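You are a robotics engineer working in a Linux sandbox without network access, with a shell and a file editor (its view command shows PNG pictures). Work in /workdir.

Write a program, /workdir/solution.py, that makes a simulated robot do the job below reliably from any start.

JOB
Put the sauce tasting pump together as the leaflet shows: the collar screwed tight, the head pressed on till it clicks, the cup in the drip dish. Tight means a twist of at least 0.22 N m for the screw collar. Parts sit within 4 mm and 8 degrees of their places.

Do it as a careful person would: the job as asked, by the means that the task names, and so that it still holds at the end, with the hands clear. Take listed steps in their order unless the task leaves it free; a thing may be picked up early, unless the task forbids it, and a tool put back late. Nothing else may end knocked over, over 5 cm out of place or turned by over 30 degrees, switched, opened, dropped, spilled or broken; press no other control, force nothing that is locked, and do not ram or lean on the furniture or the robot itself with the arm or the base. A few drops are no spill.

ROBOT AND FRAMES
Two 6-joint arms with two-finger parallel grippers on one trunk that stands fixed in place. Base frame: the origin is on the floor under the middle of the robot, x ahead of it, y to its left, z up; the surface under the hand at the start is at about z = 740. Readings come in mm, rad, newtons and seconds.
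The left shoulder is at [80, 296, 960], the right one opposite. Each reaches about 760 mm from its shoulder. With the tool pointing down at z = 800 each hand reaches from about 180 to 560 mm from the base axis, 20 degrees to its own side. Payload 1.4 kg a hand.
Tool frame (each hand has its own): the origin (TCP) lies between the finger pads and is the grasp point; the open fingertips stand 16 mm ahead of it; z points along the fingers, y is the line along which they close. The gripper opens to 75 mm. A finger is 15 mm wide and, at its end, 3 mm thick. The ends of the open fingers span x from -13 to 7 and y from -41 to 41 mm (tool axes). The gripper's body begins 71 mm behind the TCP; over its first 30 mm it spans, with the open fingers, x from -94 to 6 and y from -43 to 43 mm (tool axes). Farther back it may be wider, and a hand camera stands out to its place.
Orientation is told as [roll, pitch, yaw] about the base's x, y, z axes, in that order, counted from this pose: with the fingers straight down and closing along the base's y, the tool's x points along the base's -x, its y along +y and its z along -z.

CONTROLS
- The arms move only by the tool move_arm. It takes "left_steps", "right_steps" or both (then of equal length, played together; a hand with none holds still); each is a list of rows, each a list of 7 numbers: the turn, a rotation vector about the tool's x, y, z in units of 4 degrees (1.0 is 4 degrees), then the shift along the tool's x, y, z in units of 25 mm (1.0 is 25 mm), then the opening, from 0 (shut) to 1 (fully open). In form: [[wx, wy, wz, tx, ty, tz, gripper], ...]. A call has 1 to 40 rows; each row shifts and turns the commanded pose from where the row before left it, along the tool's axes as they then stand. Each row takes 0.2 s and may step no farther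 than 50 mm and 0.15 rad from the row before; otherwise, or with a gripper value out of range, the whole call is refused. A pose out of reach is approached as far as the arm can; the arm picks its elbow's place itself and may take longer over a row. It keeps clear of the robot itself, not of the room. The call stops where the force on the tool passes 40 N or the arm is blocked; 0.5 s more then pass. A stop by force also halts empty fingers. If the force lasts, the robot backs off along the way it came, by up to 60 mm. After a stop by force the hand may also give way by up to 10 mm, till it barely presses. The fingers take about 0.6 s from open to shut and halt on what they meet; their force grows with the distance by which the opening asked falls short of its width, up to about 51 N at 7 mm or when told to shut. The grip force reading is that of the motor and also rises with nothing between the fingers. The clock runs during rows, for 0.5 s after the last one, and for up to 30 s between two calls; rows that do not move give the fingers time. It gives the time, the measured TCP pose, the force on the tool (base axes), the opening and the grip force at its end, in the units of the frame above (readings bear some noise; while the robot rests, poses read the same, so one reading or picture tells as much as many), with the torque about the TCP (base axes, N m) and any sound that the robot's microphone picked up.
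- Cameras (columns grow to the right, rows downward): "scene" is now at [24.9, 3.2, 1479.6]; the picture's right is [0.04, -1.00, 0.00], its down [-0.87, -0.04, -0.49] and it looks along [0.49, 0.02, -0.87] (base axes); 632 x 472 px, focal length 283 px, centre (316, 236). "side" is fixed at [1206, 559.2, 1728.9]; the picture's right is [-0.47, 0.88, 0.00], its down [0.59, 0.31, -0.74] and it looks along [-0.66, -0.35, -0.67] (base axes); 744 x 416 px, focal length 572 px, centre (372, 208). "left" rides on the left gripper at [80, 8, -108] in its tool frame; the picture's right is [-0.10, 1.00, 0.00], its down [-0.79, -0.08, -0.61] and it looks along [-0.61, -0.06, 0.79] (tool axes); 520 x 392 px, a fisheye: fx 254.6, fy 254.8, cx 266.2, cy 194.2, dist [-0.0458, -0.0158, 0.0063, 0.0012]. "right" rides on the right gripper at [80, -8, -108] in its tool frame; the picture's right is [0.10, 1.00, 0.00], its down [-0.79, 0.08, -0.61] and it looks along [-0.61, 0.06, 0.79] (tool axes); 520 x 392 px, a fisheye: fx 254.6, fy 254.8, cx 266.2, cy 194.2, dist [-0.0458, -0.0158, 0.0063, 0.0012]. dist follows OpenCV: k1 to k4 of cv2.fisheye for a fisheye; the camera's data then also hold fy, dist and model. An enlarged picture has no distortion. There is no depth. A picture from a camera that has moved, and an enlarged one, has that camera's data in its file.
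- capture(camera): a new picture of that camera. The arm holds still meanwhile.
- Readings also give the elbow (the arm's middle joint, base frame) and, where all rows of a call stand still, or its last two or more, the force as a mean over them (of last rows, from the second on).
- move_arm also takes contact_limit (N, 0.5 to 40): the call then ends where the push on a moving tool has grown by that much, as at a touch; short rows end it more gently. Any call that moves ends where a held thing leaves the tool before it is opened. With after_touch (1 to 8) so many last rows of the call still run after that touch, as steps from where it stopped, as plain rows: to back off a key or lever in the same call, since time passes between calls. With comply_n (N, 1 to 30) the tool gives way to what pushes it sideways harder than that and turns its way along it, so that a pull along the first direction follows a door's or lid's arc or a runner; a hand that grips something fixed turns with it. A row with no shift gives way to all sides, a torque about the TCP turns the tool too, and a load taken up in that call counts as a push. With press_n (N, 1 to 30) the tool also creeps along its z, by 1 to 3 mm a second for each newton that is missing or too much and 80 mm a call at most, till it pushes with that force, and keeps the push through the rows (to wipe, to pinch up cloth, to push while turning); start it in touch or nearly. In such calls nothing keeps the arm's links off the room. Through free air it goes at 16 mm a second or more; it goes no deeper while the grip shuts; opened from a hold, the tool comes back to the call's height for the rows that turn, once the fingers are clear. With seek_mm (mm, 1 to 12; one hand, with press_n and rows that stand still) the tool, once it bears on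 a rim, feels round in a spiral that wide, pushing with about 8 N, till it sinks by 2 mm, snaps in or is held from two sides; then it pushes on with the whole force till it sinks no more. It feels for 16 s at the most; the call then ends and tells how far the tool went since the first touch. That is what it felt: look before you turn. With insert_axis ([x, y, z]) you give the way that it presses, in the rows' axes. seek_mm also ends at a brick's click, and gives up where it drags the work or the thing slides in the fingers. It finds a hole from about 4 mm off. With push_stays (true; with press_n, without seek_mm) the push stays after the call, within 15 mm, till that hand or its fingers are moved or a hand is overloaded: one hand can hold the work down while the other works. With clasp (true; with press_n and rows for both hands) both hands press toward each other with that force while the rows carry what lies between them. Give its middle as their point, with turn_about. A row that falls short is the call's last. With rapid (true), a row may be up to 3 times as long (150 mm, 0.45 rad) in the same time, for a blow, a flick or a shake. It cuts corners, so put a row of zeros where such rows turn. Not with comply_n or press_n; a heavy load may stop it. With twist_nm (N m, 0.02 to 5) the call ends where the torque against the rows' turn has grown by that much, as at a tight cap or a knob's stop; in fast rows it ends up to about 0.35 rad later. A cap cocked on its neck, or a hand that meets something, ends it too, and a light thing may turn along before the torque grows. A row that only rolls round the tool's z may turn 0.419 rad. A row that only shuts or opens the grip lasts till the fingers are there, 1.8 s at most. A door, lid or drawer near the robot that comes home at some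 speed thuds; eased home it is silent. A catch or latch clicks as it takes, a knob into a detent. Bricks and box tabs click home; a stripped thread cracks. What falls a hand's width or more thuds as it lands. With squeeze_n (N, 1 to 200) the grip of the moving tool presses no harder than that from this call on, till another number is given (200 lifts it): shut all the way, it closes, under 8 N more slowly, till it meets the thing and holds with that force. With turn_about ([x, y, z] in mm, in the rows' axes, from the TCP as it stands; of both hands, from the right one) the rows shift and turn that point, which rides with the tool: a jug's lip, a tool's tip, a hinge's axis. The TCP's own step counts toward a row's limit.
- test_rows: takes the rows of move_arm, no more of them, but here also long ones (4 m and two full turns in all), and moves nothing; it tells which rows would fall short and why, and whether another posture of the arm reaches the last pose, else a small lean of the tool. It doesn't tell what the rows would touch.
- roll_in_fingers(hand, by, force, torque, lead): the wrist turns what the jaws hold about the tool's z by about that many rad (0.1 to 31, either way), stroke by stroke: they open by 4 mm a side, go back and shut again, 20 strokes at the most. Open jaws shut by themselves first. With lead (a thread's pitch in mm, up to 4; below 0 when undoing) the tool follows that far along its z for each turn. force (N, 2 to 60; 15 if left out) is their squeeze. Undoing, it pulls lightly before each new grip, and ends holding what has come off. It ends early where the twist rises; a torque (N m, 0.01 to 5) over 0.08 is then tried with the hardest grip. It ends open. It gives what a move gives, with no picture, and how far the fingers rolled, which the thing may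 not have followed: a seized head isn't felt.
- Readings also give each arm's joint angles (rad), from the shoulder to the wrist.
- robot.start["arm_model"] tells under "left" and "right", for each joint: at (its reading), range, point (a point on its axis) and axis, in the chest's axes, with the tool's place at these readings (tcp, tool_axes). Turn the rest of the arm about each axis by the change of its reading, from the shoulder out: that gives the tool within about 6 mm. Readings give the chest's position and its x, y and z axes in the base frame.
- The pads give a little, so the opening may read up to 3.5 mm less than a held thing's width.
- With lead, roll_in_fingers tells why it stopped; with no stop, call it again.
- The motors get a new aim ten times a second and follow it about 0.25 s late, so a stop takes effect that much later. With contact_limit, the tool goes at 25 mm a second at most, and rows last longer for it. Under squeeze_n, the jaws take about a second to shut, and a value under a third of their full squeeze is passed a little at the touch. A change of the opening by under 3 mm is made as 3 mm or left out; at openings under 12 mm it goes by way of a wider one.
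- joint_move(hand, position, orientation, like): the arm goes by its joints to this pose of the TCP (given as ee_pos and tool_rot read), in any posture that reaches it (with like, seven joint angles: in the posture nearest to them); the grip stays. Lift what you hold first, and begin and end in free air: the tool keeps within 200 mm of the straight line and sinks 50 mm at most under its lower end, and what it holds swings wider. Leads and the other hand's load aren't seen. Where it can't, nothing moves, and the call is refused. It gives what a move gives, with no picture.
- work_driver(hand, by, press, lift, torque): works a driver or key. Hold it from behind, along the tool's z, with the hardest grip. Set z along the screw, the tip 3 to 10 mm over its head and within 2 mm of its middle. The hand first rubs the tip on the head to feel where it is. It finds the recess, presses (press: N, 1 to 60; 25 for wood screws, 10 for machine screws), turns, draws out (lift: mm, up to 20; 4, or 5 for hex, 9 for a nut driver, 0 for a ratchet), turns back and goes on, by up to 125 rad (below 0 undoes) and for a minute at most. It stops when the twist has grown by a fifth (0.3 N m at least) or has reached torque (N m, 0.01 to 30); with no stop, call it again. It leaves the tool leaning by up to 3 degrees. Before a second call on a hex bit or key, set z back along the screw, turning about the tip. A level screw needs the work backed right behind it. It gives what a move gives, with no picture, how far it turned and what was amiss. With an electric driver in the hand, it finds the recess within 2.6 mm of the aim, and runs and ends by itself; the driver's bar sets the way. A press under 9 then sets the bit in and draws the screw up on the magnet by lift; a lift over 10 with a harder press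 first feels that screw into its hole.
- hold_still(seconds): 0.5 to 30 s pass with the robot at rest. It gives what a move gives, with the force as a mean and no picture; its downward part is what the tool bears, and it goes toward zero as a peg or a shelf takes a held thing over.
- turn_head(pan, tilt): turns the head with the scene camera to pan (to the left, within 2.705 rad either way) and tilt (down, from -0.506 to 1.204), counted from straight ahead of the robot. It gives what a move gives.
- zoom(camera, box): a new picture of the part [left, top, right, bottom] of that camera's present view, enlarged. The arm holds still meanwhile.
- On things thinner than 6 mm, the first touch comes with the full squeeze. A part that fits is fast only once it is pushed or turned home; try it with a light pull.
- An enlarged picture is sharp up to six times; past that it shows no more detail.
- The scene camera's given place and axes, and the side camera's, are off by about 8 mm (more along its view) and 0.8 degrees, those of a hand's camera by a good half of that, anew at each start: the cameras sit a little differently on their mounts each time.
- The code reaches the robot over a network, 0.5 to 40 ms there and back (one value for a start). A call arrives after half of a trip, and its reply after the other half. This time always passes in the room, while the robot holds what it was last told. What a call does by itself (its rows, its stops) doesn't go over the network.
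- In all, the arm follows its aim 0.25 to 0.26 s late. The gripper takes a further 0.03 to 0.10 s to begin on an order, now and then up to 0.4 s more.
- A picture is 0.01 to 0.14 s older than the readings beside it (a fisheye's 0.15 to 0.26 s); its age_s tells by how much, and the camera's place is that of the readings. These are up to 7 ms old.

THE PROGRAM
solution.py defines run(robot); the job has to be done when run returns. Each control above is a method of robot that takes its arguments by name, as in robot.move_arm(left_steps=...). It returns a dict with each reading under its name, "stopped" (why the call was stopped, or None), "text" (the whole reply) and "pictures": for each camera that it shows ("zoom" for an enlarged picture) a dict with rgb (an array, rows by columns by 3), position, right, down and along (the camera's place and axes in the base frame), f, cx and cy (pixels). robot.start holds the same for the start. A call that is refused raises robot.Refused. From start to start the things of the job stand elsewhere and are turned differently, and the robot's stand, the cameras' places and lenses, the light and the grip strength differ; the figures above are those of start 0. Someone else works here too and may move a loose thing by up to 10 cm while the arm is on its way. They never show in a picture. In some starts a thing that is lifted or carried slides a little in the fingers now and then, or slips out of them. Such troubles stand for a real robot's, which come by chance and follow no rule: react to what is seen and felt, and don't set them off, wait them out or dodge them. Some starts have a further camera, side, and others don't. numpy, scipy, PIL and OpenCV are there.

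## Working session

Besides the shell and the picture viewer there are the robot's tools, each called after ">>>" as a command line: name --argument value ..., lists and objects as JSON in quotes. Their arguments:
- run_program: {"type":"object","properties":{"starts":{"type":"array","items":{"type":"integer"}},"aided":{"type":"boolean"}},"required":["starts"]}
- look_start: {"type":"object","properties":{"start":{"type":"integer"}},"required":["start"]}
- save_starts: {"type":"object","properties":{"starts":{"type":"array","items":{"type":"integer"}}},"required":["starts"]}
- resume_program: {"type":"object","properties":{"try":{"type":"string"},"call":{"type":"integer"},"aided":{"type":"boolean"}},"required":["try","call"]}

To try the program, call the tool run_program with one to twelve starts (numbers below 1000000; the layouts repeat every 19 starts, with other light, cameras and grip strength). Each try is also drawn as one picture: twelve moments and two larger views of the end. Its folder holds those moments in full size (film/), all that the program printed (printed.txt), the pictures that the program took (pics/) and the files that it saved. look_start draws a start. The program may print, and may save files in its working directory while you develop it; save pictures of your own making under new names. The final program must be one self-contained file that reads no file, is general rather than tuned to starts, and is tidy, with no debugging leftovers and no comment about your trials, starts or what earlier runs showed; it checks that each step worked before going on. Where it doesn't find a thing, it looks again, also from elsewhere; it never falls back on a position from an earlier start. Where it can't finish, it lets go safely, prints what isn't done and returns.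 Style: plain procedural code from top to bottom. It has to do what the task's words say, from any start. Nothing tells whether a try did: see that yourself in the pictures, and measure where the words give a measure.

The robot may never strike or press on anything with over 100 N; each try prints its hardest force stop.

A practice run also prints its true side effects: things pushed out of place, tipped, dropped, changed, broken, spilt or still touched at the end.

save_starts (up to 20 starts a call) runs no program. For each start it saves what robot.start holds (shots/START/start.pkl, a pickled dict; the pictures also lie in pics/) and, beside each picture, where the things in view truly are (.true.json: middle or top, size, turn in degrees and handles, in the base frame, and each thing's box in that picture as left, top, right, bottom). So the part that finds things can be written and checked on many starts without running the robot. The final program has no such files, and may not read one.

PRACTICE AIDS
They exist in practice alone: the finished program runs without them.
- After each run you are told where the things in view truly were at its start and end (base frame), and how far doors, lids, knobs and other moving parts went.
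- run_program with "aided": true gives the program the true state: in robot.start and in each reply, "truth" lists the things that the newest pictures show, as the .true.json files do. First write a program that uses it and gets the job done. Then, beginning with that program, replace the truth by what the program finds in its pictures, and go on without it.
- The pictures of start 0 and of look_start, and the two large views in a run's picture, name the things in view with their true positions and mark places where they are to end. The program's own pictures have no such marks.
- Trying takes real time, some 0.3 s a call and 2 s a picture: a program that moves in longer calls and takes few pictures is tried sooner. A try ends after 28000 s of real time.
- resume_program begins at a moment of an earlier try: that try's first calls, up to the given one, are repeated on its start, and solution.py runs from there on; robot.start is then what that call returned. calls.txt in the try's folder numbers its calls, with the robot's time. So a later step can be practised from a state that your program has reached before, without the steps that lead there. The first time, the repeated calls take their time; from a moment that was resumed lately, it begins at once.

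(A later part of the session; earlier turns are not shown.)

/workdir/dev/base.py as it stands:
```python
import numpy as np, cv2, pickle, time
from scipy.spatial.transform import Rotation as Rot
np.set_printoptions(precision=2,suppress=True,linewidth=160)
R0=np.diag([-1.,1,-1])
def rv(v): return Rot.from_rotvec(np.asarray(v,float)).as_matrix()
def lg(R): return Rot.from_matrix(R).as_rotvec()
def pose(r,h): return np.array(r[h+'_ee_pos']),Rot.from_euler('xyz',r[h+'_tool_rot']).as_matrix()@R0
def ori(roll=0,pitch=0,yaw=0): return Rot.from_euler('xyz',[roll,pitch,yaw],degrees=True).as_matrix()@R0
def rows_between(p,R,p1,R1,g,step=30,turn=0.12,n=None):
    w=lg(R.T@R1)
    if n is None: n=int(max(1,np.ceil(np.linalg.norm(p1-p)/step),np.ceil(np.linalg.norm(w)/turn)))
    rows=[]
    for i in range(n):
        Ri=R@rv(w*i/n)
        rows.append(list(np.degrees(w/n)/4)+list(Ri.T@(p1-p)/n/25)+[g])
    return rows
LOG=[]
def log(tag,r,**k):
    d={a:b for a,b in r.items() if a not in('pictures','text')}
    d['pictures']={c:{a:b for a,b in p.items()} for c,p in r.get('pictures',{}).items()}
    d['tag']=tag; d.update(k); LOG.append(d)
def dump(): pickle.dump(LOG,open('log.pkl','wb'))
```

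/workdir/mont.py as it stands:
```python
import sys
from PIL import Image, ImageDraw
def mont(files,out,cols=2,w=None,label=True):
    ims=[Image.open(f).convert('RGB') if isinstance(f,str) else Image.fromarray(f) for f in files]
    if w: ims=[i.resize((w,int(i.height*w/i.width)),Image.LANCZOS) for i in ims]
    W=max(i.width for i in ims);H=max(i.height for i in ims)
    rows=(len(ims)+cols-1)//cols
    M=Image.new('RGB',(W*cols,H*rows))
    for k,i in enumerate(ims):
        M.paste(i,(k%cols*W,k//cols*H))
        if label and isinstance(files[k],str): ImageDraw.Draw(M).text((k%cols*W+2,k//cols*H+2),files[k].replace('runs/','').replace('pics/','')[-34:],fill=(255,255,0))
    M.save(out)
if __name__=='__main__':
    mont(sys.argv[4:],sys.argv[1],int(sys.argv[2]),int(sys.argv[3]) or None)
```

```bash
cd /workdir; d=$(ls -d runs/* | tail -1); cat $d/printed.txt | cut -c1-420; ls $d/pics
```

```text
start 1.4 [260.4 -78.7 993.5] [0.23 0.17 0.11] [0.2, -0.8, 0.6] None []
zero 2.3 [260.4 -78.7 993.5] [0.23 0.17 0.11] [0.7, -0.5, -0.5] None []
zero 3.3 [260.4 -78.7 993.5] [0.23 0.17 0.11] [-0.8, -1.4, 0.1] None []
zero 4.2 [260.4 -78.7 993.5] [0.23 0.17 0.11] [-0.2, -0.5, -0.3] None []
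go 6.2 [412.9  -7.5 910.8] [ 0.29 -0.29  0.  ] [7.2, 5.7, 0.9] None []
t: 6.2
left_ee_pos: [280.0, 395.0, 987.1]
left_tool_rot: [0.009, -0.004, 0.002]
left_contact_force: [-1.9, -0.5, -0.5]
left_wrist_torque: [0.08, 0.03, 0.02]
left_opening: 74.9
left_grip_force: 0.1
left_joint angles: [-0.342, 0.026, 0.0, 1.772, 1.339, 1.578, -0.339]
left_elbow: [84.8, 309.0, 1223.8]
right_ee_pos: [412.9, -7.5, 910.8]
right_tool_rot: [0.005, -0.005, 0.0]
right_contact_force: [7.2, 5.7, 0.9]
right_wrist_torque: [0.0, 0.1, 0.06]
right_opening: 74.9
right_grip_force: 0.1
right_joint angles: [0.635, 1.021, 0.0, 0.576, 1.538, 1.569, 0.635]
right_elbow: [257.1, -154.8, 1098.1]
right hand out of reach, approached as far as the arm can: row 7 (row 7: joint 4 at its end (1 is at the shoulder); short by 21.0 mm and 0.0 rad)
right joints allow a turn about the tool's z of: [1.396, 0.0]
chest position: [0.0, -0.0, 960.0]
chest axes: [[1.0, 0.0, 0.0], [0.0, 1.0, 0.0], [0.0, 0.0, 1.0]]
head pan, tilt: [0.045, 1.059]
zero 7.1 [413.   -7.5 910.5] [ 0.29 -0.17  0.  ] [0.7, 0.6, 0.1] None []
zero 8.1 [413.   -7.6 910.4] [ 0.29 -0.17  0.  ] [0.3, -0.4, 0.1] None []
hold 10.6 [413.   -7.6 910.4] [ 0.29 -0.17  0.  ] [-0.2, 0.3, 0.8] None []
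ax0 1 11.3 [411.4  -8.3 907. ] [0.   0.17 0.  ] [0.8, 0.7, 0.5] None []
ax0 1 12.1 [410.6  -7.9 906.8] [0.   0.17 0.06] [6.2, 5.6, 1.7] None []
ax0 1 12.8 [409.3  -8.9 905.7] [-0.11  0.29  0.  ] [2.5, 0.5, 0.2] None []
ax0 1 13.5 [409.1  -8.6 905.8] [-0.11  0.29  0.06] [1.9, 1.9, 0.7] None []
ax0 1 14.3 [407.6  -9.  906.7] [0.   0.29 0.06] [9.3, 5.9, 1.4] None []
ax0 1 15.0 [406.7  -9.7 905.6] [0.   0.29 0.06] [3.1, 2.5, 1.8] None []
ax0 1 15.8 [406.7  -9.8 905.5] [0.   0.29 0.  ] [2.7, 1.1, 0.6] None []
ax0 -1 16.6 [407.9 -10.2 907.2] [0.11 0.17 0.  ] [-7.7, -6.1, -1.8] None []
ax0 -1 17.3 [407.6  -9.5 907.6] [0.11 0.11 0.  ] [-0.5, -0.2, 0.0] None []
ax0 -1 18.1 [409.2  -9.2 909.7] [ 0.29 -0.23 -0.11] [-3.4, -4.1, -1.3] None []
ax0 -1 18.8 [410.3  -8.9 910.5] [ 0.29 -0.23 -0.11] [-3.5, -2.5, -1.1] None []
ax0 -1 19.6 [411.1  -9.  910.3] [ 0.29 -0.23 -0.23] [-8.3, -5.1, -2.0] None []
ax0 -1 20.3 [411.5  -8.8 910.3] [ 0.29 -0.23 -0.11] [-2.7, -2.2, -0.8] None []
ax0 -1 21.0 [412.8  -8.2 909.6] [ 0.29 -0.23 -0.11] [-9.9, -6.1, -1.8] None []
ax1 1 21.8 [412.9  -7.6 909.9] [ 0.4  -0.17 -0.11] [-1.8, -1.7, -0.3] None []
ax1 1 22.5 [412.1  -5.9 909.7] [ 0.29 -0.23  0.11] [-8.6, -7.1, -2.0] None []
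ax1 1 23.5 [413.5  -7.1 909.7] [ 0.29 -0.17 -0.11] [-10.0, -6.7, -1.7] None []
ax1 1 24.2 [413.4  -6.5 910. ] [ 0.29 -0.17 -0.11] [-9.7, -5.9, -2.1] None []
ax1 1 24.9 [412.6  -5.5 910.1] [ 0.4  -0.29  0.  ] [-2.8, -1.9, -1.3] None []
ax1 1 25.7 [412.2  -4.6 907.8] [ 0.4  -0.17  0.  ] [-0.5, -1.2, -0.3] None []
ax1 1 26.4 [412.3  -4.  908.3] [ 0.4  -0.29  0.  ] [-1.7, -1.5, -0.8] None []
ax1 -1 27.2 [412.3  -3.6 908.6] [ 0.52 -0.4   0.  ] [7.7, 4.5, 1.8] None []
ax1 -1 27.9 [412.6  -3.8 909.1] [ 0.52 -0.4   0.  ] [8.6, 5.3, 3.5] None []
ax1 -1 28.6 [411.8  -4.8 907.2] [ 0.29 -0.17  0.  ] [5.8, 4.9, 2.4] None []
ax1 -1 29.4 [411.4  -6.3 906.2] [ 0.17  0.   -0.11] [1.6, 0.9, 0.2] None []
ax1 -1 30.1 [411.5  -6.4 906.1] [ 0.17  0.   -0.11] [0.0, 0.8, 0.2] None []
ax1 -1 31.0 [411.9  -6.9 909. ] [ 0.17  0.   -0.11] [-9.4, -6.2, -1.8] None []
ax1 -1 31.7 [411.7  -7.7 907.4] [ 0.11  0.11 -0.11] [1.6, 1.6, 1.0] None []
ax2 1 32.5 [412.1  -7.5 908.2] [ 0.17  0.   -0.11] [2.3, 1.5, 0.3] None []
ax2 1 33.3 [411.3  -7.9 904.1] [ 0.    0.17 -0.11] [1.3, 0.6, 0.3] None []
ax2 1 34.0 [411.3  -8.  904.1] [ 0.    0.29 -0.11] [0.5, 1.3, 0.1] None []
ax2 1 34.8 [411.7  -7.8 903. ] [ 0.    0.17 -0.11] [1.7, 1.3, 0.5] None []
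ax2 1 35.5 [411.8  -8.  901.9] [ 0.    0.17 -0.11] [-1.9, -1.7, -0.6] None []
ax2 1 36.2 [412.3  -8.2 900. ] [ 0.    0.17 -0.11] [2.2, 1.8, 0.3] None []
ax2 1 37.1 [412.3  -8.2 899.7] [ 0.11  0.11 -0.11] [9.3, 6.3, 0.8] None []
ax2 -1 37.8 [412.3  -8.2 900.9] [ 0.11  0.11 -0.11] [-2.3, -1.0, -0.1] None []
ax2 -1 38.8 [412.9  -7.6 903.9] [ 0.29 -0.17 -0.11] [8.5, 6.4, 0.6] None []
ax2 -1 39.5 [412.4  -7.9 903.3] [ 0.17  0.   -0.11] [-0.2, 0.2, 0.2] None []
ax2 -1 40.2 [412.5  -7.6 906. ] [ 0.29 -0.11 -0.11] [2.3, 0.9, 0.3] None []
ax2 -1 41.0 [412.8  -8.  906.1] [ 0.29 -0.11 -0.11] [1.4, 0.8, 0.3] None []
ax2 -1 41.7 [412.2  -8.5 907.2] [ 0.17  0.   -0.11] [-10.3, -6.2, -2.2] None []
ax2 -1 42.5 [411.9  -7.1 908.9] [ 0.29 -0.11  0.  ] [-9.3, -7.1, -0.8] None []
1.66 times; it has an f, cx and cy of its own {'position': array([ 332.8,  -15. , 1017.2]), 'right': array([-0.1 ,  1.  ,  0.01]), 'down': array([0.79, 0.07, 0.61]), 'along': array([ 0.61,  0.06, -0.79]), 'f': 423.2, 'cx': 275.6, 'cy': 255.7, 'age_s': 0.167}
0.73 times; it has an f, cx and cy of its own {'position': array([ 332.9,  -15.1, 1017.3]), 'right': array([-0.1 ,  1.  ,  0.01]), 'down': array([0.79, 0.07, 0.61]), 'along': array([ 0.61,  0.06, -0.79]), 'f': 184.8, 'cx': 396.2, 'cy': 396.2, 'age_s': 0.184}
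3.77 times; it has an f, cx and cy of its own {'position': array([ 333. ,  -15.2, 1017.3]), 'right': array([-0.1 ,  1.  ,  0.01]), 'down': array([0.79, 0.07, 0.62]), 'along': array([ 0.61,  0.06, -0.79]), 'f': 959.1, 'cx': 264.8, 'cy': 362.2, 'age_s': 0.19}
g 43.8 [412.7  -8.4 908.1] [ 0.17 -0.11 -0.17] [1.6, 1.1, 0.8] None []
22.4
g 44.8 [413.   -8.3 909.4] [ 0.29 -0.17 -0.17] [-2.3, -1.5, -0.2] None []
0.0 35.6
{'position': array([ 333. ,  -15.5, 1017.3]), 'right': array([-0.09,  1.  ,  0.  ]), 'down': array([0.78, 0.07, 0.62]), 'along': array([ 0.61,  0.06, -0.79]), 'f': 254.6, 'cx': 266.2, 'cy': 194.2, 'fy': 254.8, 'dist': array([-0.05, -0.02,  0.01,  0.  ]), 'model': 'fisheye', 'age_s': 0.186}
{'stopped': None, 'text': 'right hand would fall short: row 1, 2 (row 1: joint 4 at its end (1 is at the shoulder); short by 247.0 mm and 0.0 rad; no clear posture reaches the last pose from here)', 'right hand would fall short': 'row 1, 2 (row 1: joint 4 at its end (1 is at the shoulder); short by 247.0 mm and 0.0 rad; no clear posture reaches the last pose from here)', 'pictures': {}}
000_left.json
000_left.png
000_right.json
000_right.png
000_scene.json
000_scene.png
000_side.json
000_side.png
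058_right.json
058_right.png
059_zoom.json
059_zoom.png
060_zoom.json
060_zoom.png
061_zoom.json
061_zoom.png
064_right.json
064_right.png
065_zoom.json
065_zoom.png
067_right.json
067_right.png
068_zoom.json
068_zoom.png
```

```bash
cd /workdir; d=runs/004_start0/pics; python3 mont.py m.png 3 0 $d/058_right.png $d/059_zoom.png $d/061_zoom.png $d/064_right.png $d/065_zoom.png $d/068_zoom.png; python3 -c "
from PIL import Image
import glob
for f in sorted(glob.glob('$d/*zoom.png')): print(f,Image.open(f).size)"; cat $d/061_zoom.json
```

```text
runs/004_start0/pics/059_zoom.png (520, 520)
runs/004_start0/pics/060_zoom.png (520, 520)
runs/004_start0/pics/061_zoom.png (520, 520)
runs/004_start0/pics/065_zoom.png (520, 520)
runs/004_start0/pics/068_zoom.png (520, 520)
{"position": [333.0, -15.2, 1017.3], "right": [-0.0955, 0.9954, 0.0054], "down": [0.7852, 0.072, 0.6152], "along": [0.612, 0.0631, -0.7885], "f": 959.1, "cx": 264.8, "cy": 362.2, "age_s": 0.19}
```

View /workdir/m.png

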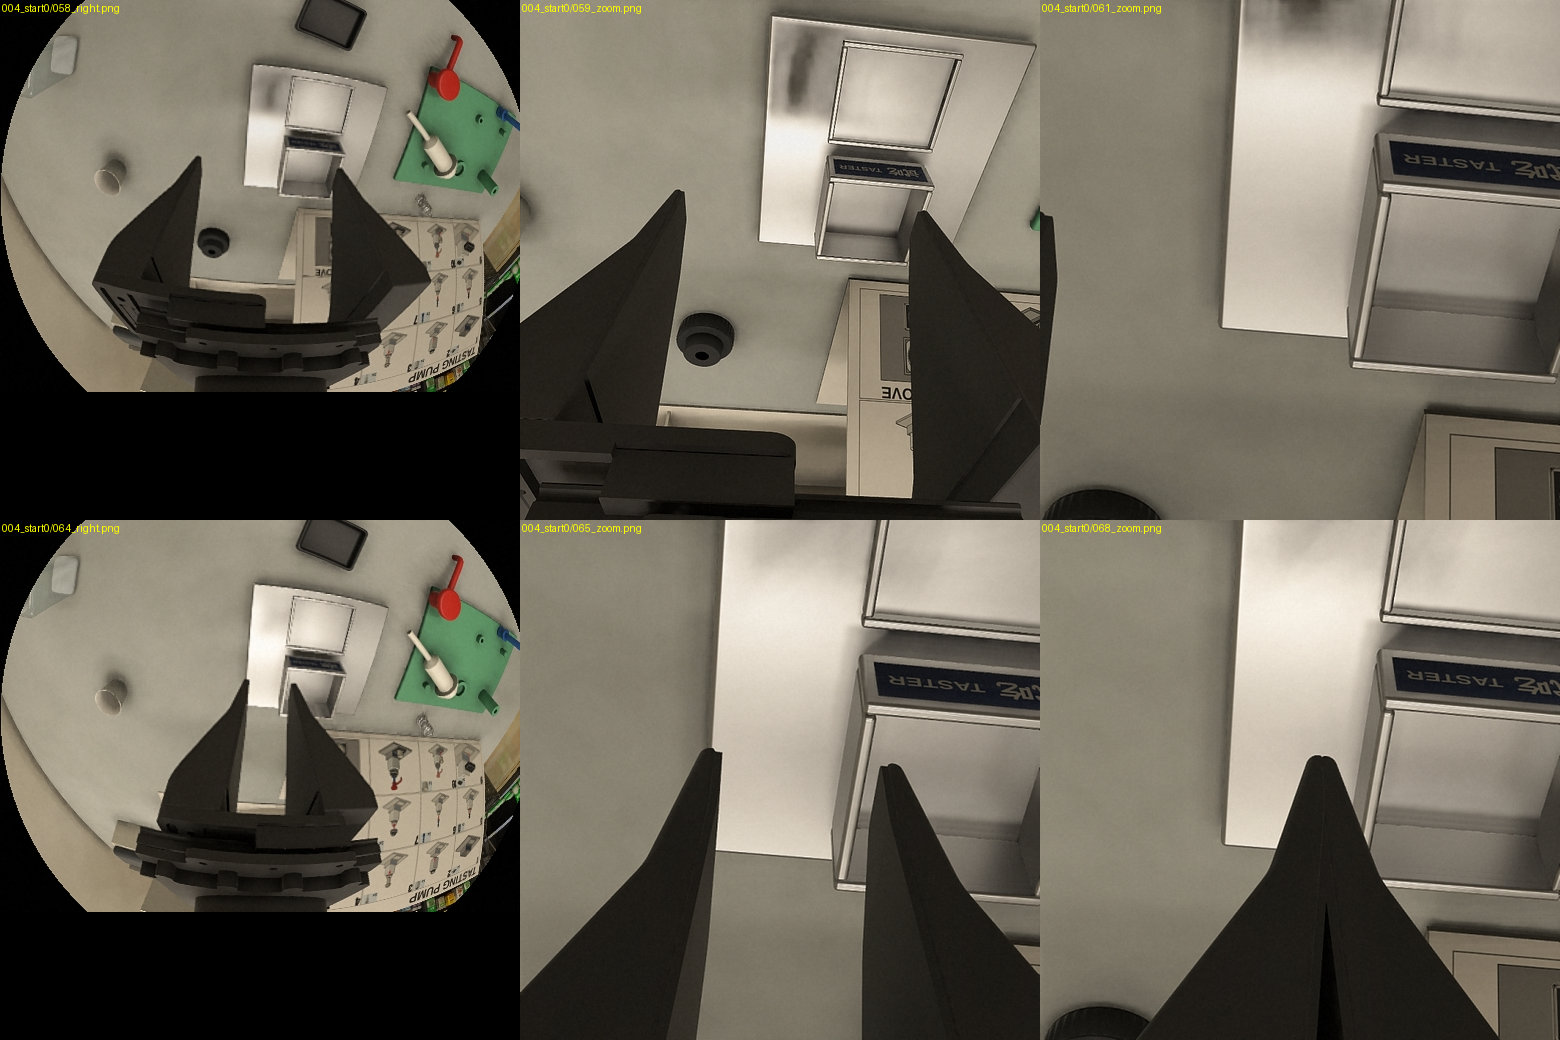

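```bash
cd /workdir; cat > t.py <<'E'
import pickle,numpy as np
from scipy.spatial.transform import Rotation as Rot
np.set_printoptions(precision=3,suppress=True,linewidth=160)
for s in (0,1,14):
  d=pickle.load(open(f'shots/{s}/start.pkl','rb'))
  for h in('left','right'):
    m=d['arm_model'][h]
    q=np.array([0,0,0,np.pi/2,0,np.pi/2,0])
    R=np.eye(3);t=np.zeros(3)
    out=[]
    for i in range(7):
        if i==2: continue
        p=np.array(m['point'][i]);a=np.array(m['axis'][i]);a/=np.linalg.norm(a)
        out.append((R@p+t,R@a))
        Q=Rot.from_rotvec(a*(q[i]-m['at'][i])).as_matrix()
        t=t+R@(p-Q@p);R=R@Q
    if s==0:
        for o in out: print(o[0],o[1])
    print(h,'tcp',R@np.array(m['tcp'])+t,(R@np.array(m['tool_axes']).T).T.ravel(), np.array(m['at'])-d[h+'_joint angles'], np.array(m['tcp'])+[0,0,960]-d[h+'_ee_pos'])
    c=d['pictures'][h]
    R0=np.diag([-1.,1,-1]);Rt=Rot.from_euler('xyz',d[h+'_tool_rot']).as_matrix()@R0
    print(' cam',Rt.T@(c['position']-d[h+'_ee_pos']),Rt.T@c['right'],Rt.T@c['along'],c['f'],c['cx'],c['cy'],c['dist'],c['rgb'].shape, d['pictures']['scene']['rgb'].shape)
# platform
d=pickle.load(open('shots/0/start.pkl','rb'))
def ray(c,u,v): 
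    r=c['along']+c['right']*(u-c['cx'])/c['f']+c['down']*(v-c['cy'])/c['f'];return c['position'],r/np.linalg.norm(r)
def tri(rs):
    A=sum(np.eye(3)-np.outer(r,r) for p,r in rs);b=sum((np.eye(3)-np.outer(r,r))@p for p,r in rs);return np.linalg.solve(A,b)
S,D=d['pictures']['scene'],d['pictures']['side']
print(tri([ray(S,117,317),ray(D,538,206)]),tri([ray(S,518,333),ray(D,238,106)]))
E
python3 t.py
```

```text
[ 60.  300.  -40.9] [ 0.  0. -1.]
[ 79.946 299.996   0.   ] [-0.  1.  0.]
[ 80.038 299.932 264.003] [-0.  1.  0.]
[325.01  299.964 323.959] [-0.  1.  0.]
[399.003 300.056 363.472] [0. 0. 1.]
[434.311 300.004 323.917] [-1. -0.  0.]
left tcp [565.288 299.984 279.948] [-0. -0. -1. -0.  1. -0.  1.  0. -0.] [-0.001 -0.     0.     0.001 -0.    -0.001 -0.   ] [-0.2 -0.2  0.1]
 cam [  80.552    7.381 -108.404] [-0.097  0.995 -0.001] [-0.609 -0.059  0.791] 254.6 266.2 194.2 [-0.046 -0.016  0.006  0.001] (392, 520, 3) (472, 632, 3)
[  60.  -300.   -40.9] [0. 0. 1.]
[  79.965 -299.952    0.   ] [-0.  1.  0.]
[  79.999 -299.986  264.016] [-0.  1.  0.]
[ 324.996 -299.982  323.939] [-0.  1.  0.]
[ 399.003 -299.975  363.506] [-0. -0. -1.]
[ 434.296 -299.994  323.911] [ 1. -0. -0.]
right tcp [ 565.218 -299.99   279.971] [-0. -0. -1.  0.  1. -0.  1. -0. -0.] [ 0.    -0.001  0.    -0.    -0.001 -0.001 -0.   ] [-0.1 -0.1 -0.1]
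 cam [  79.339   -6.81  -108.091] [0.097 0.995 0.   ] [-0.609  0.059  0.791] 254.6 266.2 194.2 [-0.046 -0.016  0.006  0.001] (392, 520, 3) (472, 632, 3)
left tcp [565.35  299.986 280.089] [ 0. -0. -1.  0.  1. -0.  1. -0. -0.] [-0.001  0.     0.     0.001 -0.    -0.     0.   ] [-0.2  0.  -0.2]
 cam [  80.458    7.82  -108.075] [-0.099  0.995  0.   ] [-0.61  -0.061  0.79 ] 254.6 266.2 194.2 [-0.046 -0.016  0.006  0.001] (392, 520, 3) (472, 632, 3)
right tcp [ 565.292 -300.018  279.93 ] [-0.  0. -1. -0.  1.  0.  1.  0. -0.] [ 0.     0.     0.    -0.001  0.001 -0.     0.001] [ 0.1 -0.1  0.1]
 cam [  79.103   -7.956 -108.154] [ 0.099  0.995 -0.   ] [-0.61   0.061  0.79 ] 254.6 266.2 194.2 [-0.046 -0.016  0.006  0.001] (392, 520, 3) (472, 632, 3)
left tcp [565.342 300.013 279.987] [ 0. -0. -1. -0.  1. -0.  1. -0. -0.] [-0.001 -0.001  0.    -0.     0.001 -0.    -0.   ] [ 0.1 -0.2  0.1]
 cam [  80.207    7.4   -108.367] [-0.097  0.995  0.   ] [-0.609 -0.06   0.791] 254.6 266.2 194.2 [-0.046 -0.016  0.006  0.001] (392, 520, 3) (472, 632, 3)
right tcp [ 565.379 -299.952  279.949] [-0. -0. -1. -0.  1. -0.  1.  0. -0.] [-0.     0.     0.    -0.001  0.     0.     0.001] [ 0.1 -0.1  0. ]
 cam [  79.234   -6.917 -108.298] [0.098 0.995 0.   ] [-0.61  0.06  0.79] 254.6 266.2 194.2 [-0.046 -0.016  0.006  0.001] (392, 520, 3) (472, 632, 3)
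[155.413 439.308 854.049] [ 158.107 -418.26   867.372]
```

View /workdir/runs/004_start0/film.png

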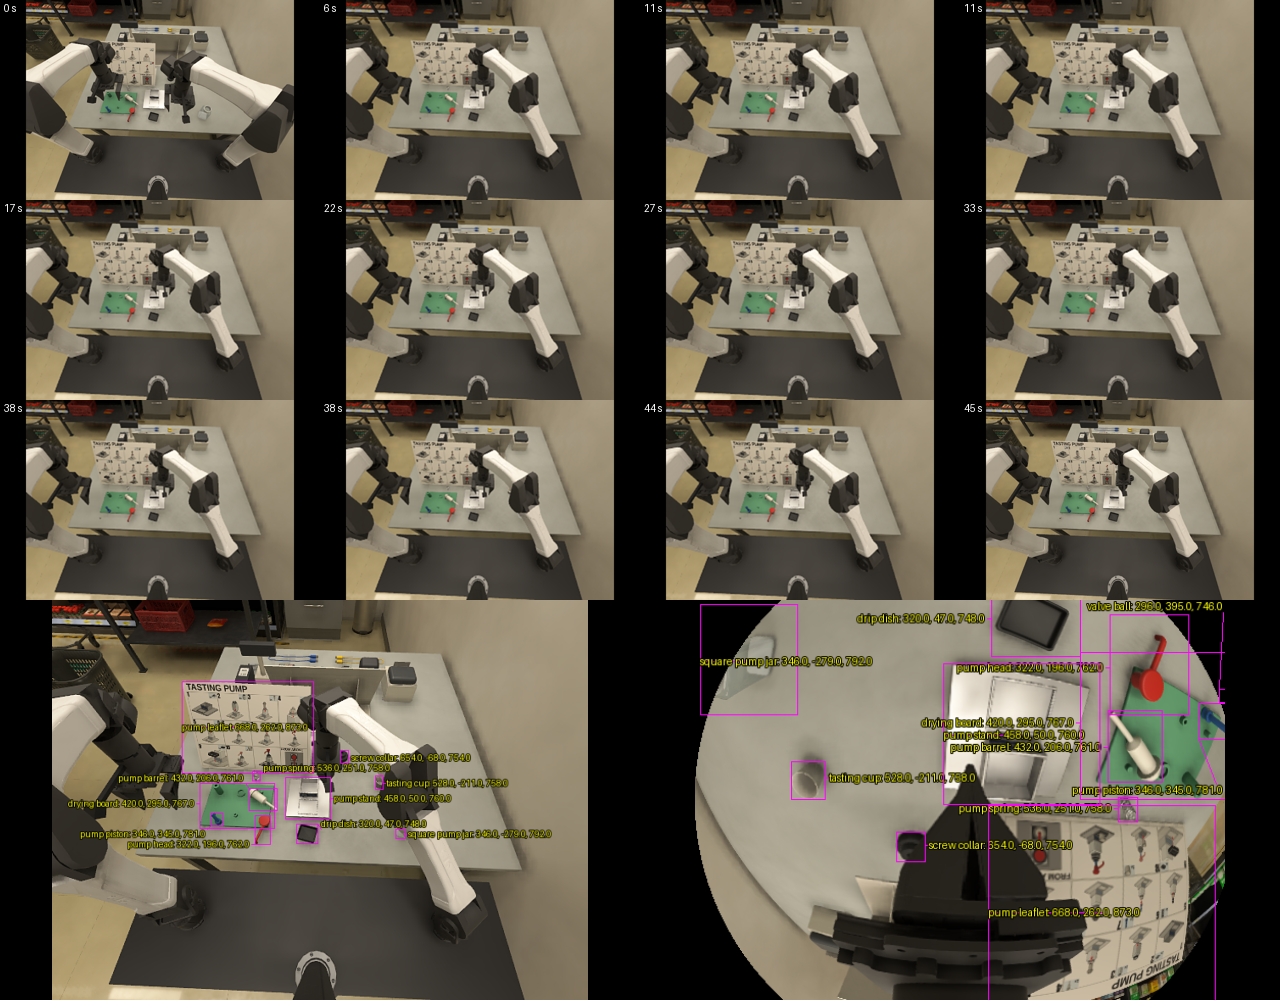

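```bash
cd /workdir; cat > dev/kin.py <<'E'
SIDE={'left':1,'right':-1}
QLO=np.array([-2.58,-1.535,0.33,-1.536,0.035,-2.059]);QHI=np.array([3.0,2.059,3.054,1.536,3.107,2.059])
RC=np.array([[0,0,1.],[0,1,0],[-1,0,0]])
def rx(a): return rv([a,0,0])
def ry(a): return rv([0,a,0])
def rz(a): return rv([0,0,a])
def fk(h,q):
    s=SIDE[h]
    R=rz(-s*q[0]); p=np.array([60,300*s,960.])+R@[20,0,0]
    R=R@ry(q[1]); p=p+R@[0,0,264.]
    R=R@ry(q[2]-np.pi/2); p=p+R@[245,0,60.]
    R=R@ry(q[3]); p=p+R@[74,0,0.]
    R=R@rz(s*(q[4]-np.pi/2))@rx(-s*q[5])@RC
    return p+R@[44,0,166.3],R
def ik(h,p,R):
    s=SIDE[h]
    w=p-R@[44,0,166.3]-[60,300*s,960]
    az=np.arctan2(w[1],w[0]); M=rz(-az)@R@RC.T
    psi=np.arcsin(np.clip(M[1,0],-1,1)); phi=np.arctan2(-M[2,0],M[0,0]); rho=np.arctan2(-M[1,2],M[1,1])
    a=np.hypot(w[0],w[1])-20-74*np.cos(phi); b=w[2]+74*np.sin(phi)
    L2=np.hypot(245,60); c=(a*a+b*b-264**2-L2**2)/(2*264*L2)
    bend=np.arccos(np.clip(c,-1,1))
    q2=np.pi/2-np.arctan2(b,a)-np.arctan2(L2*np.sin(bend),264+L2*np.cos(bend))
    q3=bend+np.arctan2(60,245)
    return np.array([-s*az,q2,q3,phi-q2-q3+np.pi/2,np.pi/2+s*psi,-s*rho])
def slack(q): return np.minimum(q-QLO,QHI-q).min()
def joints(r,h): return np.delete(r[h+'_joint angles'],2)
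def cam_mount(h):
    s=SIDE[h]; al=np.array([-0.609,-0.06*s,0.791]); ri=np.array([-0.098*s,0.995,0]); al/=np.linalg.norm(al); ri-=al*(ri@al); ri/=np.linalg.norm(ri)
    return np.array([80,7.6*s,-108.2]),np.stack([ri,np.cross(al,ri),al],1)
def fish(X,c):
    X=np.atleast_2d(X); r=np.hypot(X[:,0],X[:,1])+1e-9; t=np.arctan2(r,X[:,2]); k=c['dist']
    d=t*(1+k[0]*t**2+k[1]*t**4+k[2]*t**6+k[3]*t**8)/r
    return np.stack([c['cx']+c['f']*d*X[:,0],c['cy']+c['fy']*d*X[:,1]],1)
def path_rows(p,R,poses,g):
    rows=[]
    for p1,R1 in poses:
        rows.append(list(np.degrees(lg(R.T@R1))/4)+list(R.T@(p1-p)/25)+[g]); p,R=p1,R1
    return rows
class St: pass
S=St()
def call(name,**k):
    r=getattr(S.robot,name)(**k)
    if 'left_ee_pos' in r: S.r=r
    return r
def goq(h,q1,g=1):
    q0=joints(S.r,h); n=2
    while True:
        P=[fk(h,q0+(q1-q0)*i/n) for i in range(n+1)]
        rows=np.array(path_rows(*P[0],P[1:],g))
        if np.linalg.norm(rows[:,:3],axis=1).max()<1.9 and np.linalg.norm(rows[:,3:6],axis=1).max()<1.7: break
        n+=1
    for i in range(0,n,40): r=call('move_arm',**{h+'_steps':rows[i:i+40].tolist()})
    if 'out of reach' in r['text'] or r['stopped']: print('!!',r['stopped'],[l for l in r['text'].split('\n') if 'reach' in l])
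    return r
def go(h,p1,R1,g=1,step=30,**k):
    p,R=pose(S.r,h)
    r=call('move_arm',**{h+'_steps':rows_between(p,R,np.array(p1,float),R1,g,step=step)},**k)
    if 'out of reach' in r['text'] or r['stopped']: print('!!',r['stopped'],[l for l in r['text'].split('\n') if 'reach' in l])
    return r
def look(h,X,rad,tag='',**k):
    c=S.robot.start['pictures'][h]
    if h=='scene':
        Y=np.array([c['right'],c['down'],c['along']])@(X-c['position']); u=np.array([c['cx'],c['cy']])+c['f']*Y[:2]/Y[2]; w=c['f']*rad/Y[2]
        box=[u[0]-w*4/3,u[1]-w,u[0]+w*4/3,u[1]+w]
    else:
        p,R=pose(S.r,h); cp,cR=cam_mount(h); Y=(R@cR).T@(X-p-R@cp); u=fish(Y,c)[0]; w=c['f']*rad/np.linalg.norm(Y)
        box=[max(0,u[0]-w),max(0,u[1]-w),min(520,u[0]+w),min(392,u[1]+w)]
    r=call('zoom',camera=h,box=[int(round(b)) for b in box])
    log(tag,r,hand=h,state={a:b for a,b in S.r.items() if a not in('pictures','text')},**k)
    return r['pictures']['zoom']
def tool(az,tilt,roll=0): return rz(np.radians(az))@ry(-np.radians(tilt))@R0@rz(np.radians(roll))
PARK=np.array([-0.75,-0.1,1.55,1.2,np.pi/2,0])
E
cat > dev/e2.py <<'E'
def run(robot):
    S.robot=robot; S.r=robot.start
    T={t['name']:t for t in robot.start['truth']}
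    st=np.array(T['pump stand']['centre'])-[0,0,5]
    for h in SIDE:
        p,R=pose(S.r,h); print(fk(h,joints(S.r,h))[0]-p, ik(h,p,R)-joints(S.r,h))
        goq(h,PARK)
    log('scene',call('capture',camera='scene'))
    look('scene',st,110,'stand_scene')
    rng=np.random.default_rng(1)
    for h in ('right','left'):
        cp,cR=cam_mount(h); Q=[]
        while len(Q)<26:
            R=tool(rng.uniform(-60,100)*-SIDE[h],rng.uniform(-10,60),rng.uniform(-100,100))
            d=rng.uniform(200,300); v=np.array([rng.uniform(-.15,.15),-0.42,1]); v/=np.linalg.norm(v)
            p=st-R@cR@v*d-R@cp; q=ik(h,p,R)
            pts=p+np.array([[0,0,16],[-94,43,-71],[-94,-43,-71],[100,0,-110],[-44,0,-200]])@R.T
            if slack(q)>0.1 and pts[:,2].min()>880 and pts[:,0].max()<st[0]+95 and pts[:,0].min()>220: Q.append(q)
        order=[Q.pop(0)]
        while Q: order.append(Q.pop(int(np.argmin([np.abs(q-order[-1]).sum() for q in Q]))))
        for q in order:
            goq(h,q); r=call('hold_still',seconds=0.5)
            print(h,q,'err',pose(S.r,h)[0]-fk(h,q)[0],np.degrees(joints(S.r,h)-q))
            look(h,st,135,'cal')
        goq(h,PARK)
    dump()
E
cat dev/base.py dev/kin.py dev/e2.py > solution.py
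```

```text
(no output)
```

>>> run_program --starts '[0,14]' --aided true

```text
start 0: the program ran to its end; ended at 146 s after 162 calls; force stops 0; side effects: none; picture: runs/005_start0/film.png
truly, at the start (base frame, mm): square pump jar middle [346.0, -279.0, 792.0], turned 164.0 degrees; pump barrel middle [432.0, 206.0, 761.0], turned 148.0 degrees; valve ball middle [296.0, 395.0, 746.0], turned 151.0 degrees; pump spring middle [536.0, 251.0, 758.0], turned 106.0 degrees; pump piston middle [346.0, 345.0, 781.0], turned -146.0 degrees; drip dish middle [320.0, 47.0, 748.0], turned 77.0 degrees; tasting cup middle [528.0, -211.0, 758.0], turned -43.0 degrees; screw collar middle [654.0, -68.0, 754.0], turned -55.0 degrees; pump head middle [322.0, 196.0, 762.0], turned -109.0 degrees; drying board middle [420.0, 295.0, 767.0], turned -90.0 degrees; pump stand middle [458.0, 50.0, 760.0], turned -90.0 degrees; pump leaflet middle [668.0, 262.0, 873.0], turned -91.0 degrees
truly, at the end (base frame, mm): square pump jar middle [346.0, -279.0, 792.0], turned 164.0 degrees; pump barrel middle [432.0, 206.0, 761.0], turned 148.0 degrees; valve ball middle [296.0, 395.0, 746.0], turned 151.0 degrees; pump spring middle [536.0, 251.0, 758.0], turned 106.0 degrees; pump piston middle [346.0, 345.0, 781.0], turned -146.0 degrees; drip dish middle [320.0, 47.0, 748.0], turned 77.0 degrees; tasting cup middle [528.0, -211.0, 758.0], turned -43.0 degrees; screw collar middle [654.0, -68.0, 754.0], turned -55.0 degrees; pump head middle [322.0, 196.0, 762.0], turned -109.0 degrees; drying board middle [420.0, 295.0, 767.0], turned -90.0 degrees
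.81 -3.05] [-0.09  0.38  0.04 -0.21  0.23  0.11]
left [0.55 0.56 1.29 1.14 1.7  1.4 ] err [-0.07 -0.26 -0.46] [ 0.24  0.28 -0.47  0.51  0.62  0.3 ]
left [0.59 0.52 1.4  0.94 1.68 0.79] err [-0.01  1.71 -0.39] [-0.17 -0.36  0.63 -0.38 -0.01  0.05]
left [0.44 0.45 1.5  0.98 1.57 0.95] err [ 0.55 -2.1   0.33] [ 0.21  0.36 -0.66  0.16 -0.1  -0.42]
left [0.6  0.36 1.66 0.81 1.77 1.17] err [-1.83  0.66 -0.78] [-0.2   0.11 -0.03  0.57 -0.56  0.16]
left [0.49 0.44 1.58 0.82 1.64 1.71] err [ 0.25 -0.38  3.7 ] [ 0.27 -0.76  0.49 -0.49  0.56  0.08]
left [0.41 0.85 0.96 1.38 1.52 1.61] err [ 1.37 -0.25  2.02] [-0.13  0.01 -0.37  0.06 -0.17  0.  ]
left [0.9  0.9  0.88 1.37 2.16 1.38] err [-1.19  0.33 -3.54] [-0.09  0.35  0.14 -0.08 -0.57 -0.1 ]
left [0.57 0.78 0.97 1.24 1.67 0.27] err [ 0.23 -0.37 -0.15] [ 0.23  0.17 -0.35  0.19  0.62  0.12]
left [ 0.63  0.77  0.99  1.22  1.65 -0.34] err [ 0.72  1.18 -0.86] [-0.36  0.02 -0.03 -0.07 -0.48 -0.  ]
left [ 0.68  0.81  1.    1.23  1.6  -0.77] err [ 0.94 -0.08  4.99] [ 0.1  -0.56 -0.07 -0.    0.28  0.17]
left [ 0.61  0.75  0.97  1.35  1.5  -0.96] err [-1.34 -0.67 -4.48] [ 0.11  0.44  0.22 -0.03 -0.21 -0.27]
left [ 0.61  0.63  1.24  1.14  1.47 -0.9 ] err [1.37 0.31 0.17] [ 0.06  0.58 -0.91  0.71  0.39 -0.37]
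left [ 0.63  0.68  1.16  1.14  1.55 -0.65] err [-0.69  0.81  3.23] [-0.25 -1.03  1.   -0.67 -0.38  0.32]
left [ 0.58  0.63  1.23  1.06  1.53 -0.43] err [-1.06 -1.11 -3.22] [ 0.29  0.63 -0.22  0.26  0.19 -0.21]
left [ 0.55  0.55  1.42  0.87  1.57 -0.01] err [ 0.07 -0.71  0.52] [-0.04 -0.06  0.05 -0.15 -0.24  0.22]
left [ 0.75  0.7   1.2   1.04  1.83 -0.03] err [0.87 0.04 4.21] [-0.11 -0.63  0.21 -0.2  -0.11 -0.02]
left [ 0.85  0.68  1.23  1.05  2.03 -0.17] err [ 1.1  -0.34 -3.11] [-0.09  0.7  -0.58  0.16  0.01  0.45]
left [ 0.7   0.5   1.49  0.86  1.68 -0.81] err [-0.68  0.7  -0.55] [ 0.18  0.2  -0.16  0.38  0.29 -0.36]
left [ 0.66  0.52  1.38  1.05  1.57 -1.23] err [-0.03  0.46  2.77] [-0.01 -0.74  0.51 -0.46  0.2   0.03]
left [ 0.66  0.8   1.    1.25  1.54 -1.51] err [ 0.38  0.49 -0.11] [-0.12  0.15 -0.24  0.2  -0.02  0.01]
left [ 0.34  0.59  1.39  1.06  1.08 -1.59] err [-0.29  0.1  -3.35] [-0.05  0.88 -0.67  0.61 -0.1   0.06]
left [ 0.42  0.26  1.87  0.58  1.27 -0.99] err [-0.44  0.7   0.16] [-0.18 -0.12  0.13  0.02 -0.33 -0.35]
left [0.25 0.25 1.96 0.47 1.2  0.26] err [-0.11 -0.56  1.1 ] [ 0.15 -0.18 -0.01 -0.01  0.25 -0.16]
left [0.28 0.4  1.74 0.63 1.18 0.14] err [0.08 0.73 1.68] [-0.05 -0.66  0.55 -0.54  0.2   0.29]

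start 14: the program ran to its end; ended at 146 s after 162 calls; force stops 0; side effects: none; picture: runs/005_start14/film.png
truly, at the start (base frame, mm): square pump jar middle [606.0, -179.0, 792.0], turned 78.0 degrees; pump barrel middle [470.0, 285.0, 761.0], turned -106.0 degrees; valve ball middle [301.0, -103.0, 746.0], turned -23.0 degrees; pump spring middle [319.0, -59.0, 758.0], turned 180.0 degrees; pump piston middle [323.0, 253.0, 773.0], turned 141.0 degrees; drip dish middle [493.0, -233.0, 748.0], turned 15.0 degrees; tasting cup middle [550.0, -329.0, 758.0], turned 124.0 degrees; screw collar middle [321.0, -400.0, 754.0], turned 105.0 degrees; pump head middle [380.0, 207.0, 764.0], turned 156.0 degrees; drying board middle [425.0, 244.0, 767.0], turned -92.0 degrees; pump stand middle [458.0, -50.0, 760.0], turned -90.0 degrees; pump leaflet middle [654.0, 210.0, 873.0], turned -92.0 degrees
truly, at the end (base frame, mm): square pump jar middle [606.0, -179.0, 792.0], turned 78.0 degrees; pump barrel middle [470.0, 285.0, 761.0], turned -106.0 degrees; valve ball middle [301.0, -103.0, 746.0], turned -23.0 degrees; pump spring middle [319.0, -59.0, 758.0], turned 180.0 degrees; pump piston middle [323.0, 253.0, 773.0], turned 141.0 degrees; drip dish middle [493.0, -233.0, 748.0], turned 15.0 degrees; tasting cup middle [550.0, -329.0, 758.0], turned 124.0 degrees; screw collar middle [321.0, -400.0, 754.0], turned 105.0 degrees; pump head middle [380.0, 207.0, 764.0], turned 156.0 degrees; drying board middle [425.0, 244.0, 767.0], turned -92.0 degrees
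[-0.63 -2.54 -7.64] [ 0.28  1.18 -0.16 -0.4  -0.03 -0.32]
left [ 0.77  0.4   1.65  0.57  1.58 -0.82] err [ 0.47  2.15 -1.34] [-0.13 -0.22  0.63 -0.56  0.44  0.43]
left [ 0.64  0.43  1.63  0.58  1.37 -0.78] err [-0.14 -1.    4.26] [ 0.08 -0.72  0.37 -0.29 -0.13 -0.4 ]
left [ 0.47  0.38  1.77  0.57  1.05 -1.17] err [-1.57 -1.15 -2.45] [ 0.2   0.37  0.02 -0.06 -0.16  0.63]
left [ 0.54  0.74  1.14  1.05  1.11 -1.36] err [0.81 2.9  3.95] [-0.35 -0.6   0.17  0.21 -0.28 -0.33]
left [ 0.61  0.73  1.08  1.06  1.24 -1.59] err [ 0.04  0.86 -3.37] [ 0.01  0.48 -0.17  0.11  0.34  0.31]
left [ 0.68  0.74  1.03  1.26  1.4  -1.85] err [ 0.69 -0.42 -1.76] [-0.13  0.28  0.   -0.3  -0.28 -0.22]
left [ 0.82  0.86  0.81  1.28  1.6  -1.07] err [-1.03  0.56  2.47] [ 0.19 -0.84  1.14 -0.51  0.34 -0.25]
left [ 0.72  0.97  0.65  1.34  1.43 -0.71] err [ 1.65 -1.95  1.58] [ 0.04  0.54 -1.28  0.35 -0.01 -0.2 ]
left [ 0.78  1.03  0.54  1.43  1.49 -0.74] err [ 13.07 -13.39   0.57] [-0.1  -0.74  1.4  -5.36 -0.23  0.31]
left [ 0.75  1.02  0.55  1.35  1.56 -0.26] err [ 9.84 -9.71  1.18] [ 0.12  0.98 -1.93 -1.98  0.18 -0.1 ]
left [ 0.78  0.91  0.83  1.11  1.68 -0.3 ] err [-24.42  23.74  -6.85] [-0.08  0.65 -0.05  7.93 -0.23  0.39]
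left [0.72 0.83 0.95 1.06 1.63 0.16] err [-3.33  2.59  3.52] [ 0.21 -1.35  1.59 -0.34  0.28 -0.52]
left [0.83 0.81 0.92 1.16 1.84 0.47] err [1.31 0.78 2.96] [-0.19 -0.31 -0.17  0.04 -0.07  0.18]
left [0.76 0.83 0.89 1.17 1.72 0.96] err [-0.51 -0.39  2.41] [ 0.15 -0.3  -0.    0.09  0.3   0.07]
left [0.73 0.9  0.7  1.4  1.72 1.57] err [ 5.63 -6.46  0.64] [ 0.02  0.67 -1.15 -1.29 -0.4  -0.2 ]
left [0.72 0.82 0.86 1.37 1.69 1.85] err [-6.59  5.17 -4.65] [0.13 0.16 0.57 1.56 0.11 0.25]
left [0.69 0.67 1.22 0.97 1.69 1.9 ] err [ 1.25  0.82 -1.1 ] [-0.1   0.25 -0.2   0.06  0.09 -0.18]
left [0.88 0.58 1.36 1.01 1.93 1.93] err [-0.34  2.31 -1.89] [-0.12 -0.18  0.72 -0.37  0.02  0.2 ]
left [0.87 0.59 1.38 0.92 1.99 1.26] err [-0.11 -0.79  3.92] [-0.07 -0.4  -0.18  0.26 -0.36 -0.09]
left [0.79 0.63 1.25 0.99 1.82 1.35] err [ 1.77 -1.64  2.32] [ 0.17 -0.01 -0.41 -0.18  0.43 -0.04]
left [0.62 0.52 1.46 0.72 1.52 0.01] err [-1.76 -1.18 -2.56] [ 0.18  0.57 -0.47  0.6   0.02  0.52]
left [0.5  0.52 1.56 0.61 1.27 0.36] err [ 0.48  0.43 -1.92] [ 0.    0.12  0.23 -0.32  0.17 -0.47]
left [0.5  0.37 1.81 0.43 1.32 0.49] err [-0.21  1.04  0.5 ] [-0.2  -0.12 -0.03  0.15 -0.36 -0.22]
left [ 0.7   0.25  1.97  0.28  1.5  -0.39] err [-0.25  1.09  0.56] [-0.14 -0.2   0.05  0.14 -0.12  0.34]
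```

```bash
cd /workdir; ls -d runs/*; d=$(ls -d runs/*start0 | tail -1); cat $d/printed.txt | cut -c1-220 | head -34; ls $d;  python3 mont.py m.png 6 300 $(ls $d/pics/*zoom.png | head -30)
```

```text
runs/001_start0
runs/003_start0
runs/004_start0
runs/005_start0
runs/005_start14
[ 0.01 -0.28  0.33] [-0.  0.  0. -0. -0. -0.]
[-0.25 -0.41  0.12] [ 0.  0. -0. -0. -0. -0.]
right [ 0.72  0.42  1.69  0.57  1.42 -0.9 ] err [ 0.4  -2.53  3.93] [-0.16 -0.64  0.15  0.41  0.28 -0.15]
right [ 0.76  0.39  1.69  0.7   1.47 -1.28] err [-0.91  0.07 -4.31] [ 0.06  0.4   0.27 -0.39  0.06  0.02]
right [ 0.78  0.58  1.31  0.94  1.51 -0.92] err [-1.03  0.74  3.71] [ 0.06 -0.68  0.43 -0.22 -0.24 -0.17]
right [ 0.74  0.64  1.21  1.    1.43 -0.61] err [0.21 0.67 1.44] [ 0.2  -0.15  0.05 -0.04  0.33 -0.13]
right [ 0.77  0.65  1.28  0.85  1.54 -0.38] err [ 0.66 -0.39  1.89] [-0.36  0.1  -0.54  0.56 -0.56 -0.03]
right [ 0.82  0.49  1.51  0.69  1.61 -0.01] err [ 0.11  0.53 -5.53] [-0.01  0.79 -0.07 -0.22 -0.02  0.02]
right [0.95 0.41 1.7  0.53 1.93 0.17] err [-0.86  0.5  -0.27] [ 0.19 -0.16  0.26 -0.25  0.05 -0.11]
right [0.66 0.4  1.66 0.57 1.53 0.76] err [-1.13 -0.55 -1.28] [ 0.28 -0.16  0.43 -0.18  0.79  0.01]
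right [0.48 0.44 1.69 0.49 1.17 0.62] err [1.22 0.47 5.36] [-0.15 -0.64 -0.06 -0.07 -0.07  0.66]
right [0.64 0.26 1.96 0.29 1.46 0.14] err [-0.58  0.03 -3.32] [-0.17  0.65 -0.31  0.43 -0.63 -0.28]
right [0.74 0.29 1.88 0.45 1.74 1.45] err [0.61 0.85 2.46] [ 0.01 -0.5   0.54 -0.88 -0.12 -0.21]
right [0.66 0.57 1.35 0.95 1.62 1.46] err [-0.95 -0.94 -0.11] [ 0.12 -0.18  0.12  0.23  0.32  0.07]
right [0.66 0.57 1.38 0.86 1.62 1.6 ] err [ 0.26  0.09 -1.43] [ 0.04  0.18  0.05 -0.05  0.16  0.29]
right [0.6  0.82 0.94 1.16 1.51 1.23] err [-0.16  0.43  1.59] [ 0.01  0.08 -0.59  0.48 -0.2   0.08]
right [0.83 0.79 0.96 1.14 1.84 1.15] err [ 0.46 -0.99 -5.75] [-0.18  0.16  0.85 -0.86 -0.13 -0.21]
right [0.71 0.83 0.99 1.03 1.66 0.93] err [0.1  0.07 6.86] [ 0.11 -0.98  0.35 -0.15  0.37  0.02]
right [0.81 0.96 0.68 1.34 1.87 0.97] err [-0.2   0.43 -1.39] [-0.07  0.76 -1.    0.64 -0.36 -0.21]
right [0.96 1.02 0.64 1.28 2.01 0.89] err [-0.81  0.45  1.38] [-0.01 -0.31  0.26 -0.08 -0.41  0.17]
right [0.91 0.87 0.83 1.37 2.05 1.24] err [ 1.18  0.74 -4.43] [ 0.06  1.4  -1.4   0.59  0.35 -0.31]
right [1.04 0.81 1.02 1.08 2.01 0.02] err [ 0.4  -1.48  0.27] [-0.1  -0.27  0.54 -0.22  0.3   0.49]
right [ 0.58  0.81  0.96  1.12  1.23 -0.21] err [-1.85  0.9   0.62] [ 0.24 -0.06 -0.13  0.31 -0.03  0.11]
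right [ 0.4   0.55  1.5   0.7   1.02 -0.57] err [ 1.55  0.65 -1.49] [-0.05  0.44 -0.29 -0.13 -0.21  0.01]
right [ 0.64  0.62  1.3   1.05  1.3  -1.7 ] err [ 0.16 -1.11  4.21] [-0.15 -0.53 -0.1   0.37 -0.13  0.03]
right [ 0.76  0.75  1.08  1.11  1.45 -1.91] err [0.11 0.4  0.26] [ 0.04 -0.12  0.07 -0.19  0.01  0.03]
right [ 0.55  0.26  2.09  0.18  1.12 -1.86] err [ 0.27  1.63 -3.33] [ 0.32  0.76 -0.41  0.19  0.28 -0.51]
right [ 0.88  0.18  2.23 -0.08  1.76 -0.89] err [ 0.47 -2.81  0.58] [-0.45 -0.43  0.3   0.08 -0.38  0.26]
left [0.52 0.71 1.16 1.22 1.69 1.54] err [-0.82 -0.86  2.77] [ 0.07 -0.55  0.23 -0.11 -0.27 -0.27]
left [0.59 0.6  1.24 1.28 1.76 1.63] err [ 1.16  0.81 -3.05] [-0.09  0.38  0.04 -0.21  0.23  0.11]
left [0.55 0.56 1.29 1.14 1.7  1.4 ] err [-0.07 -0.26 -0.46] [ 0.24  0.28 -0.47  0.51  0.62  0.3 ]
left [0.59 0.52 1.4  0.94 1.68 0.79] err [-0.01  1.71 -0.39] [-0.17 -0.36  0.63 -0.38 -0.01  0.05]
left [0.44 0.45 1.5  0.98 1.57 0.95] err [ 0.55 -2.1   0.33] [ 0.21  0.36 -0.66  0.16 -0.1  -0.42]
left [0.6  0.36 1.66 0.81 1.77 1.17] err [-1.83  0.66 -0.78] [-0.2   0.11 -0.03  0.57 -0.56  0.16]
calls.txt
film
film.png
log.pkl
pics
printed.txt
solution.py
```

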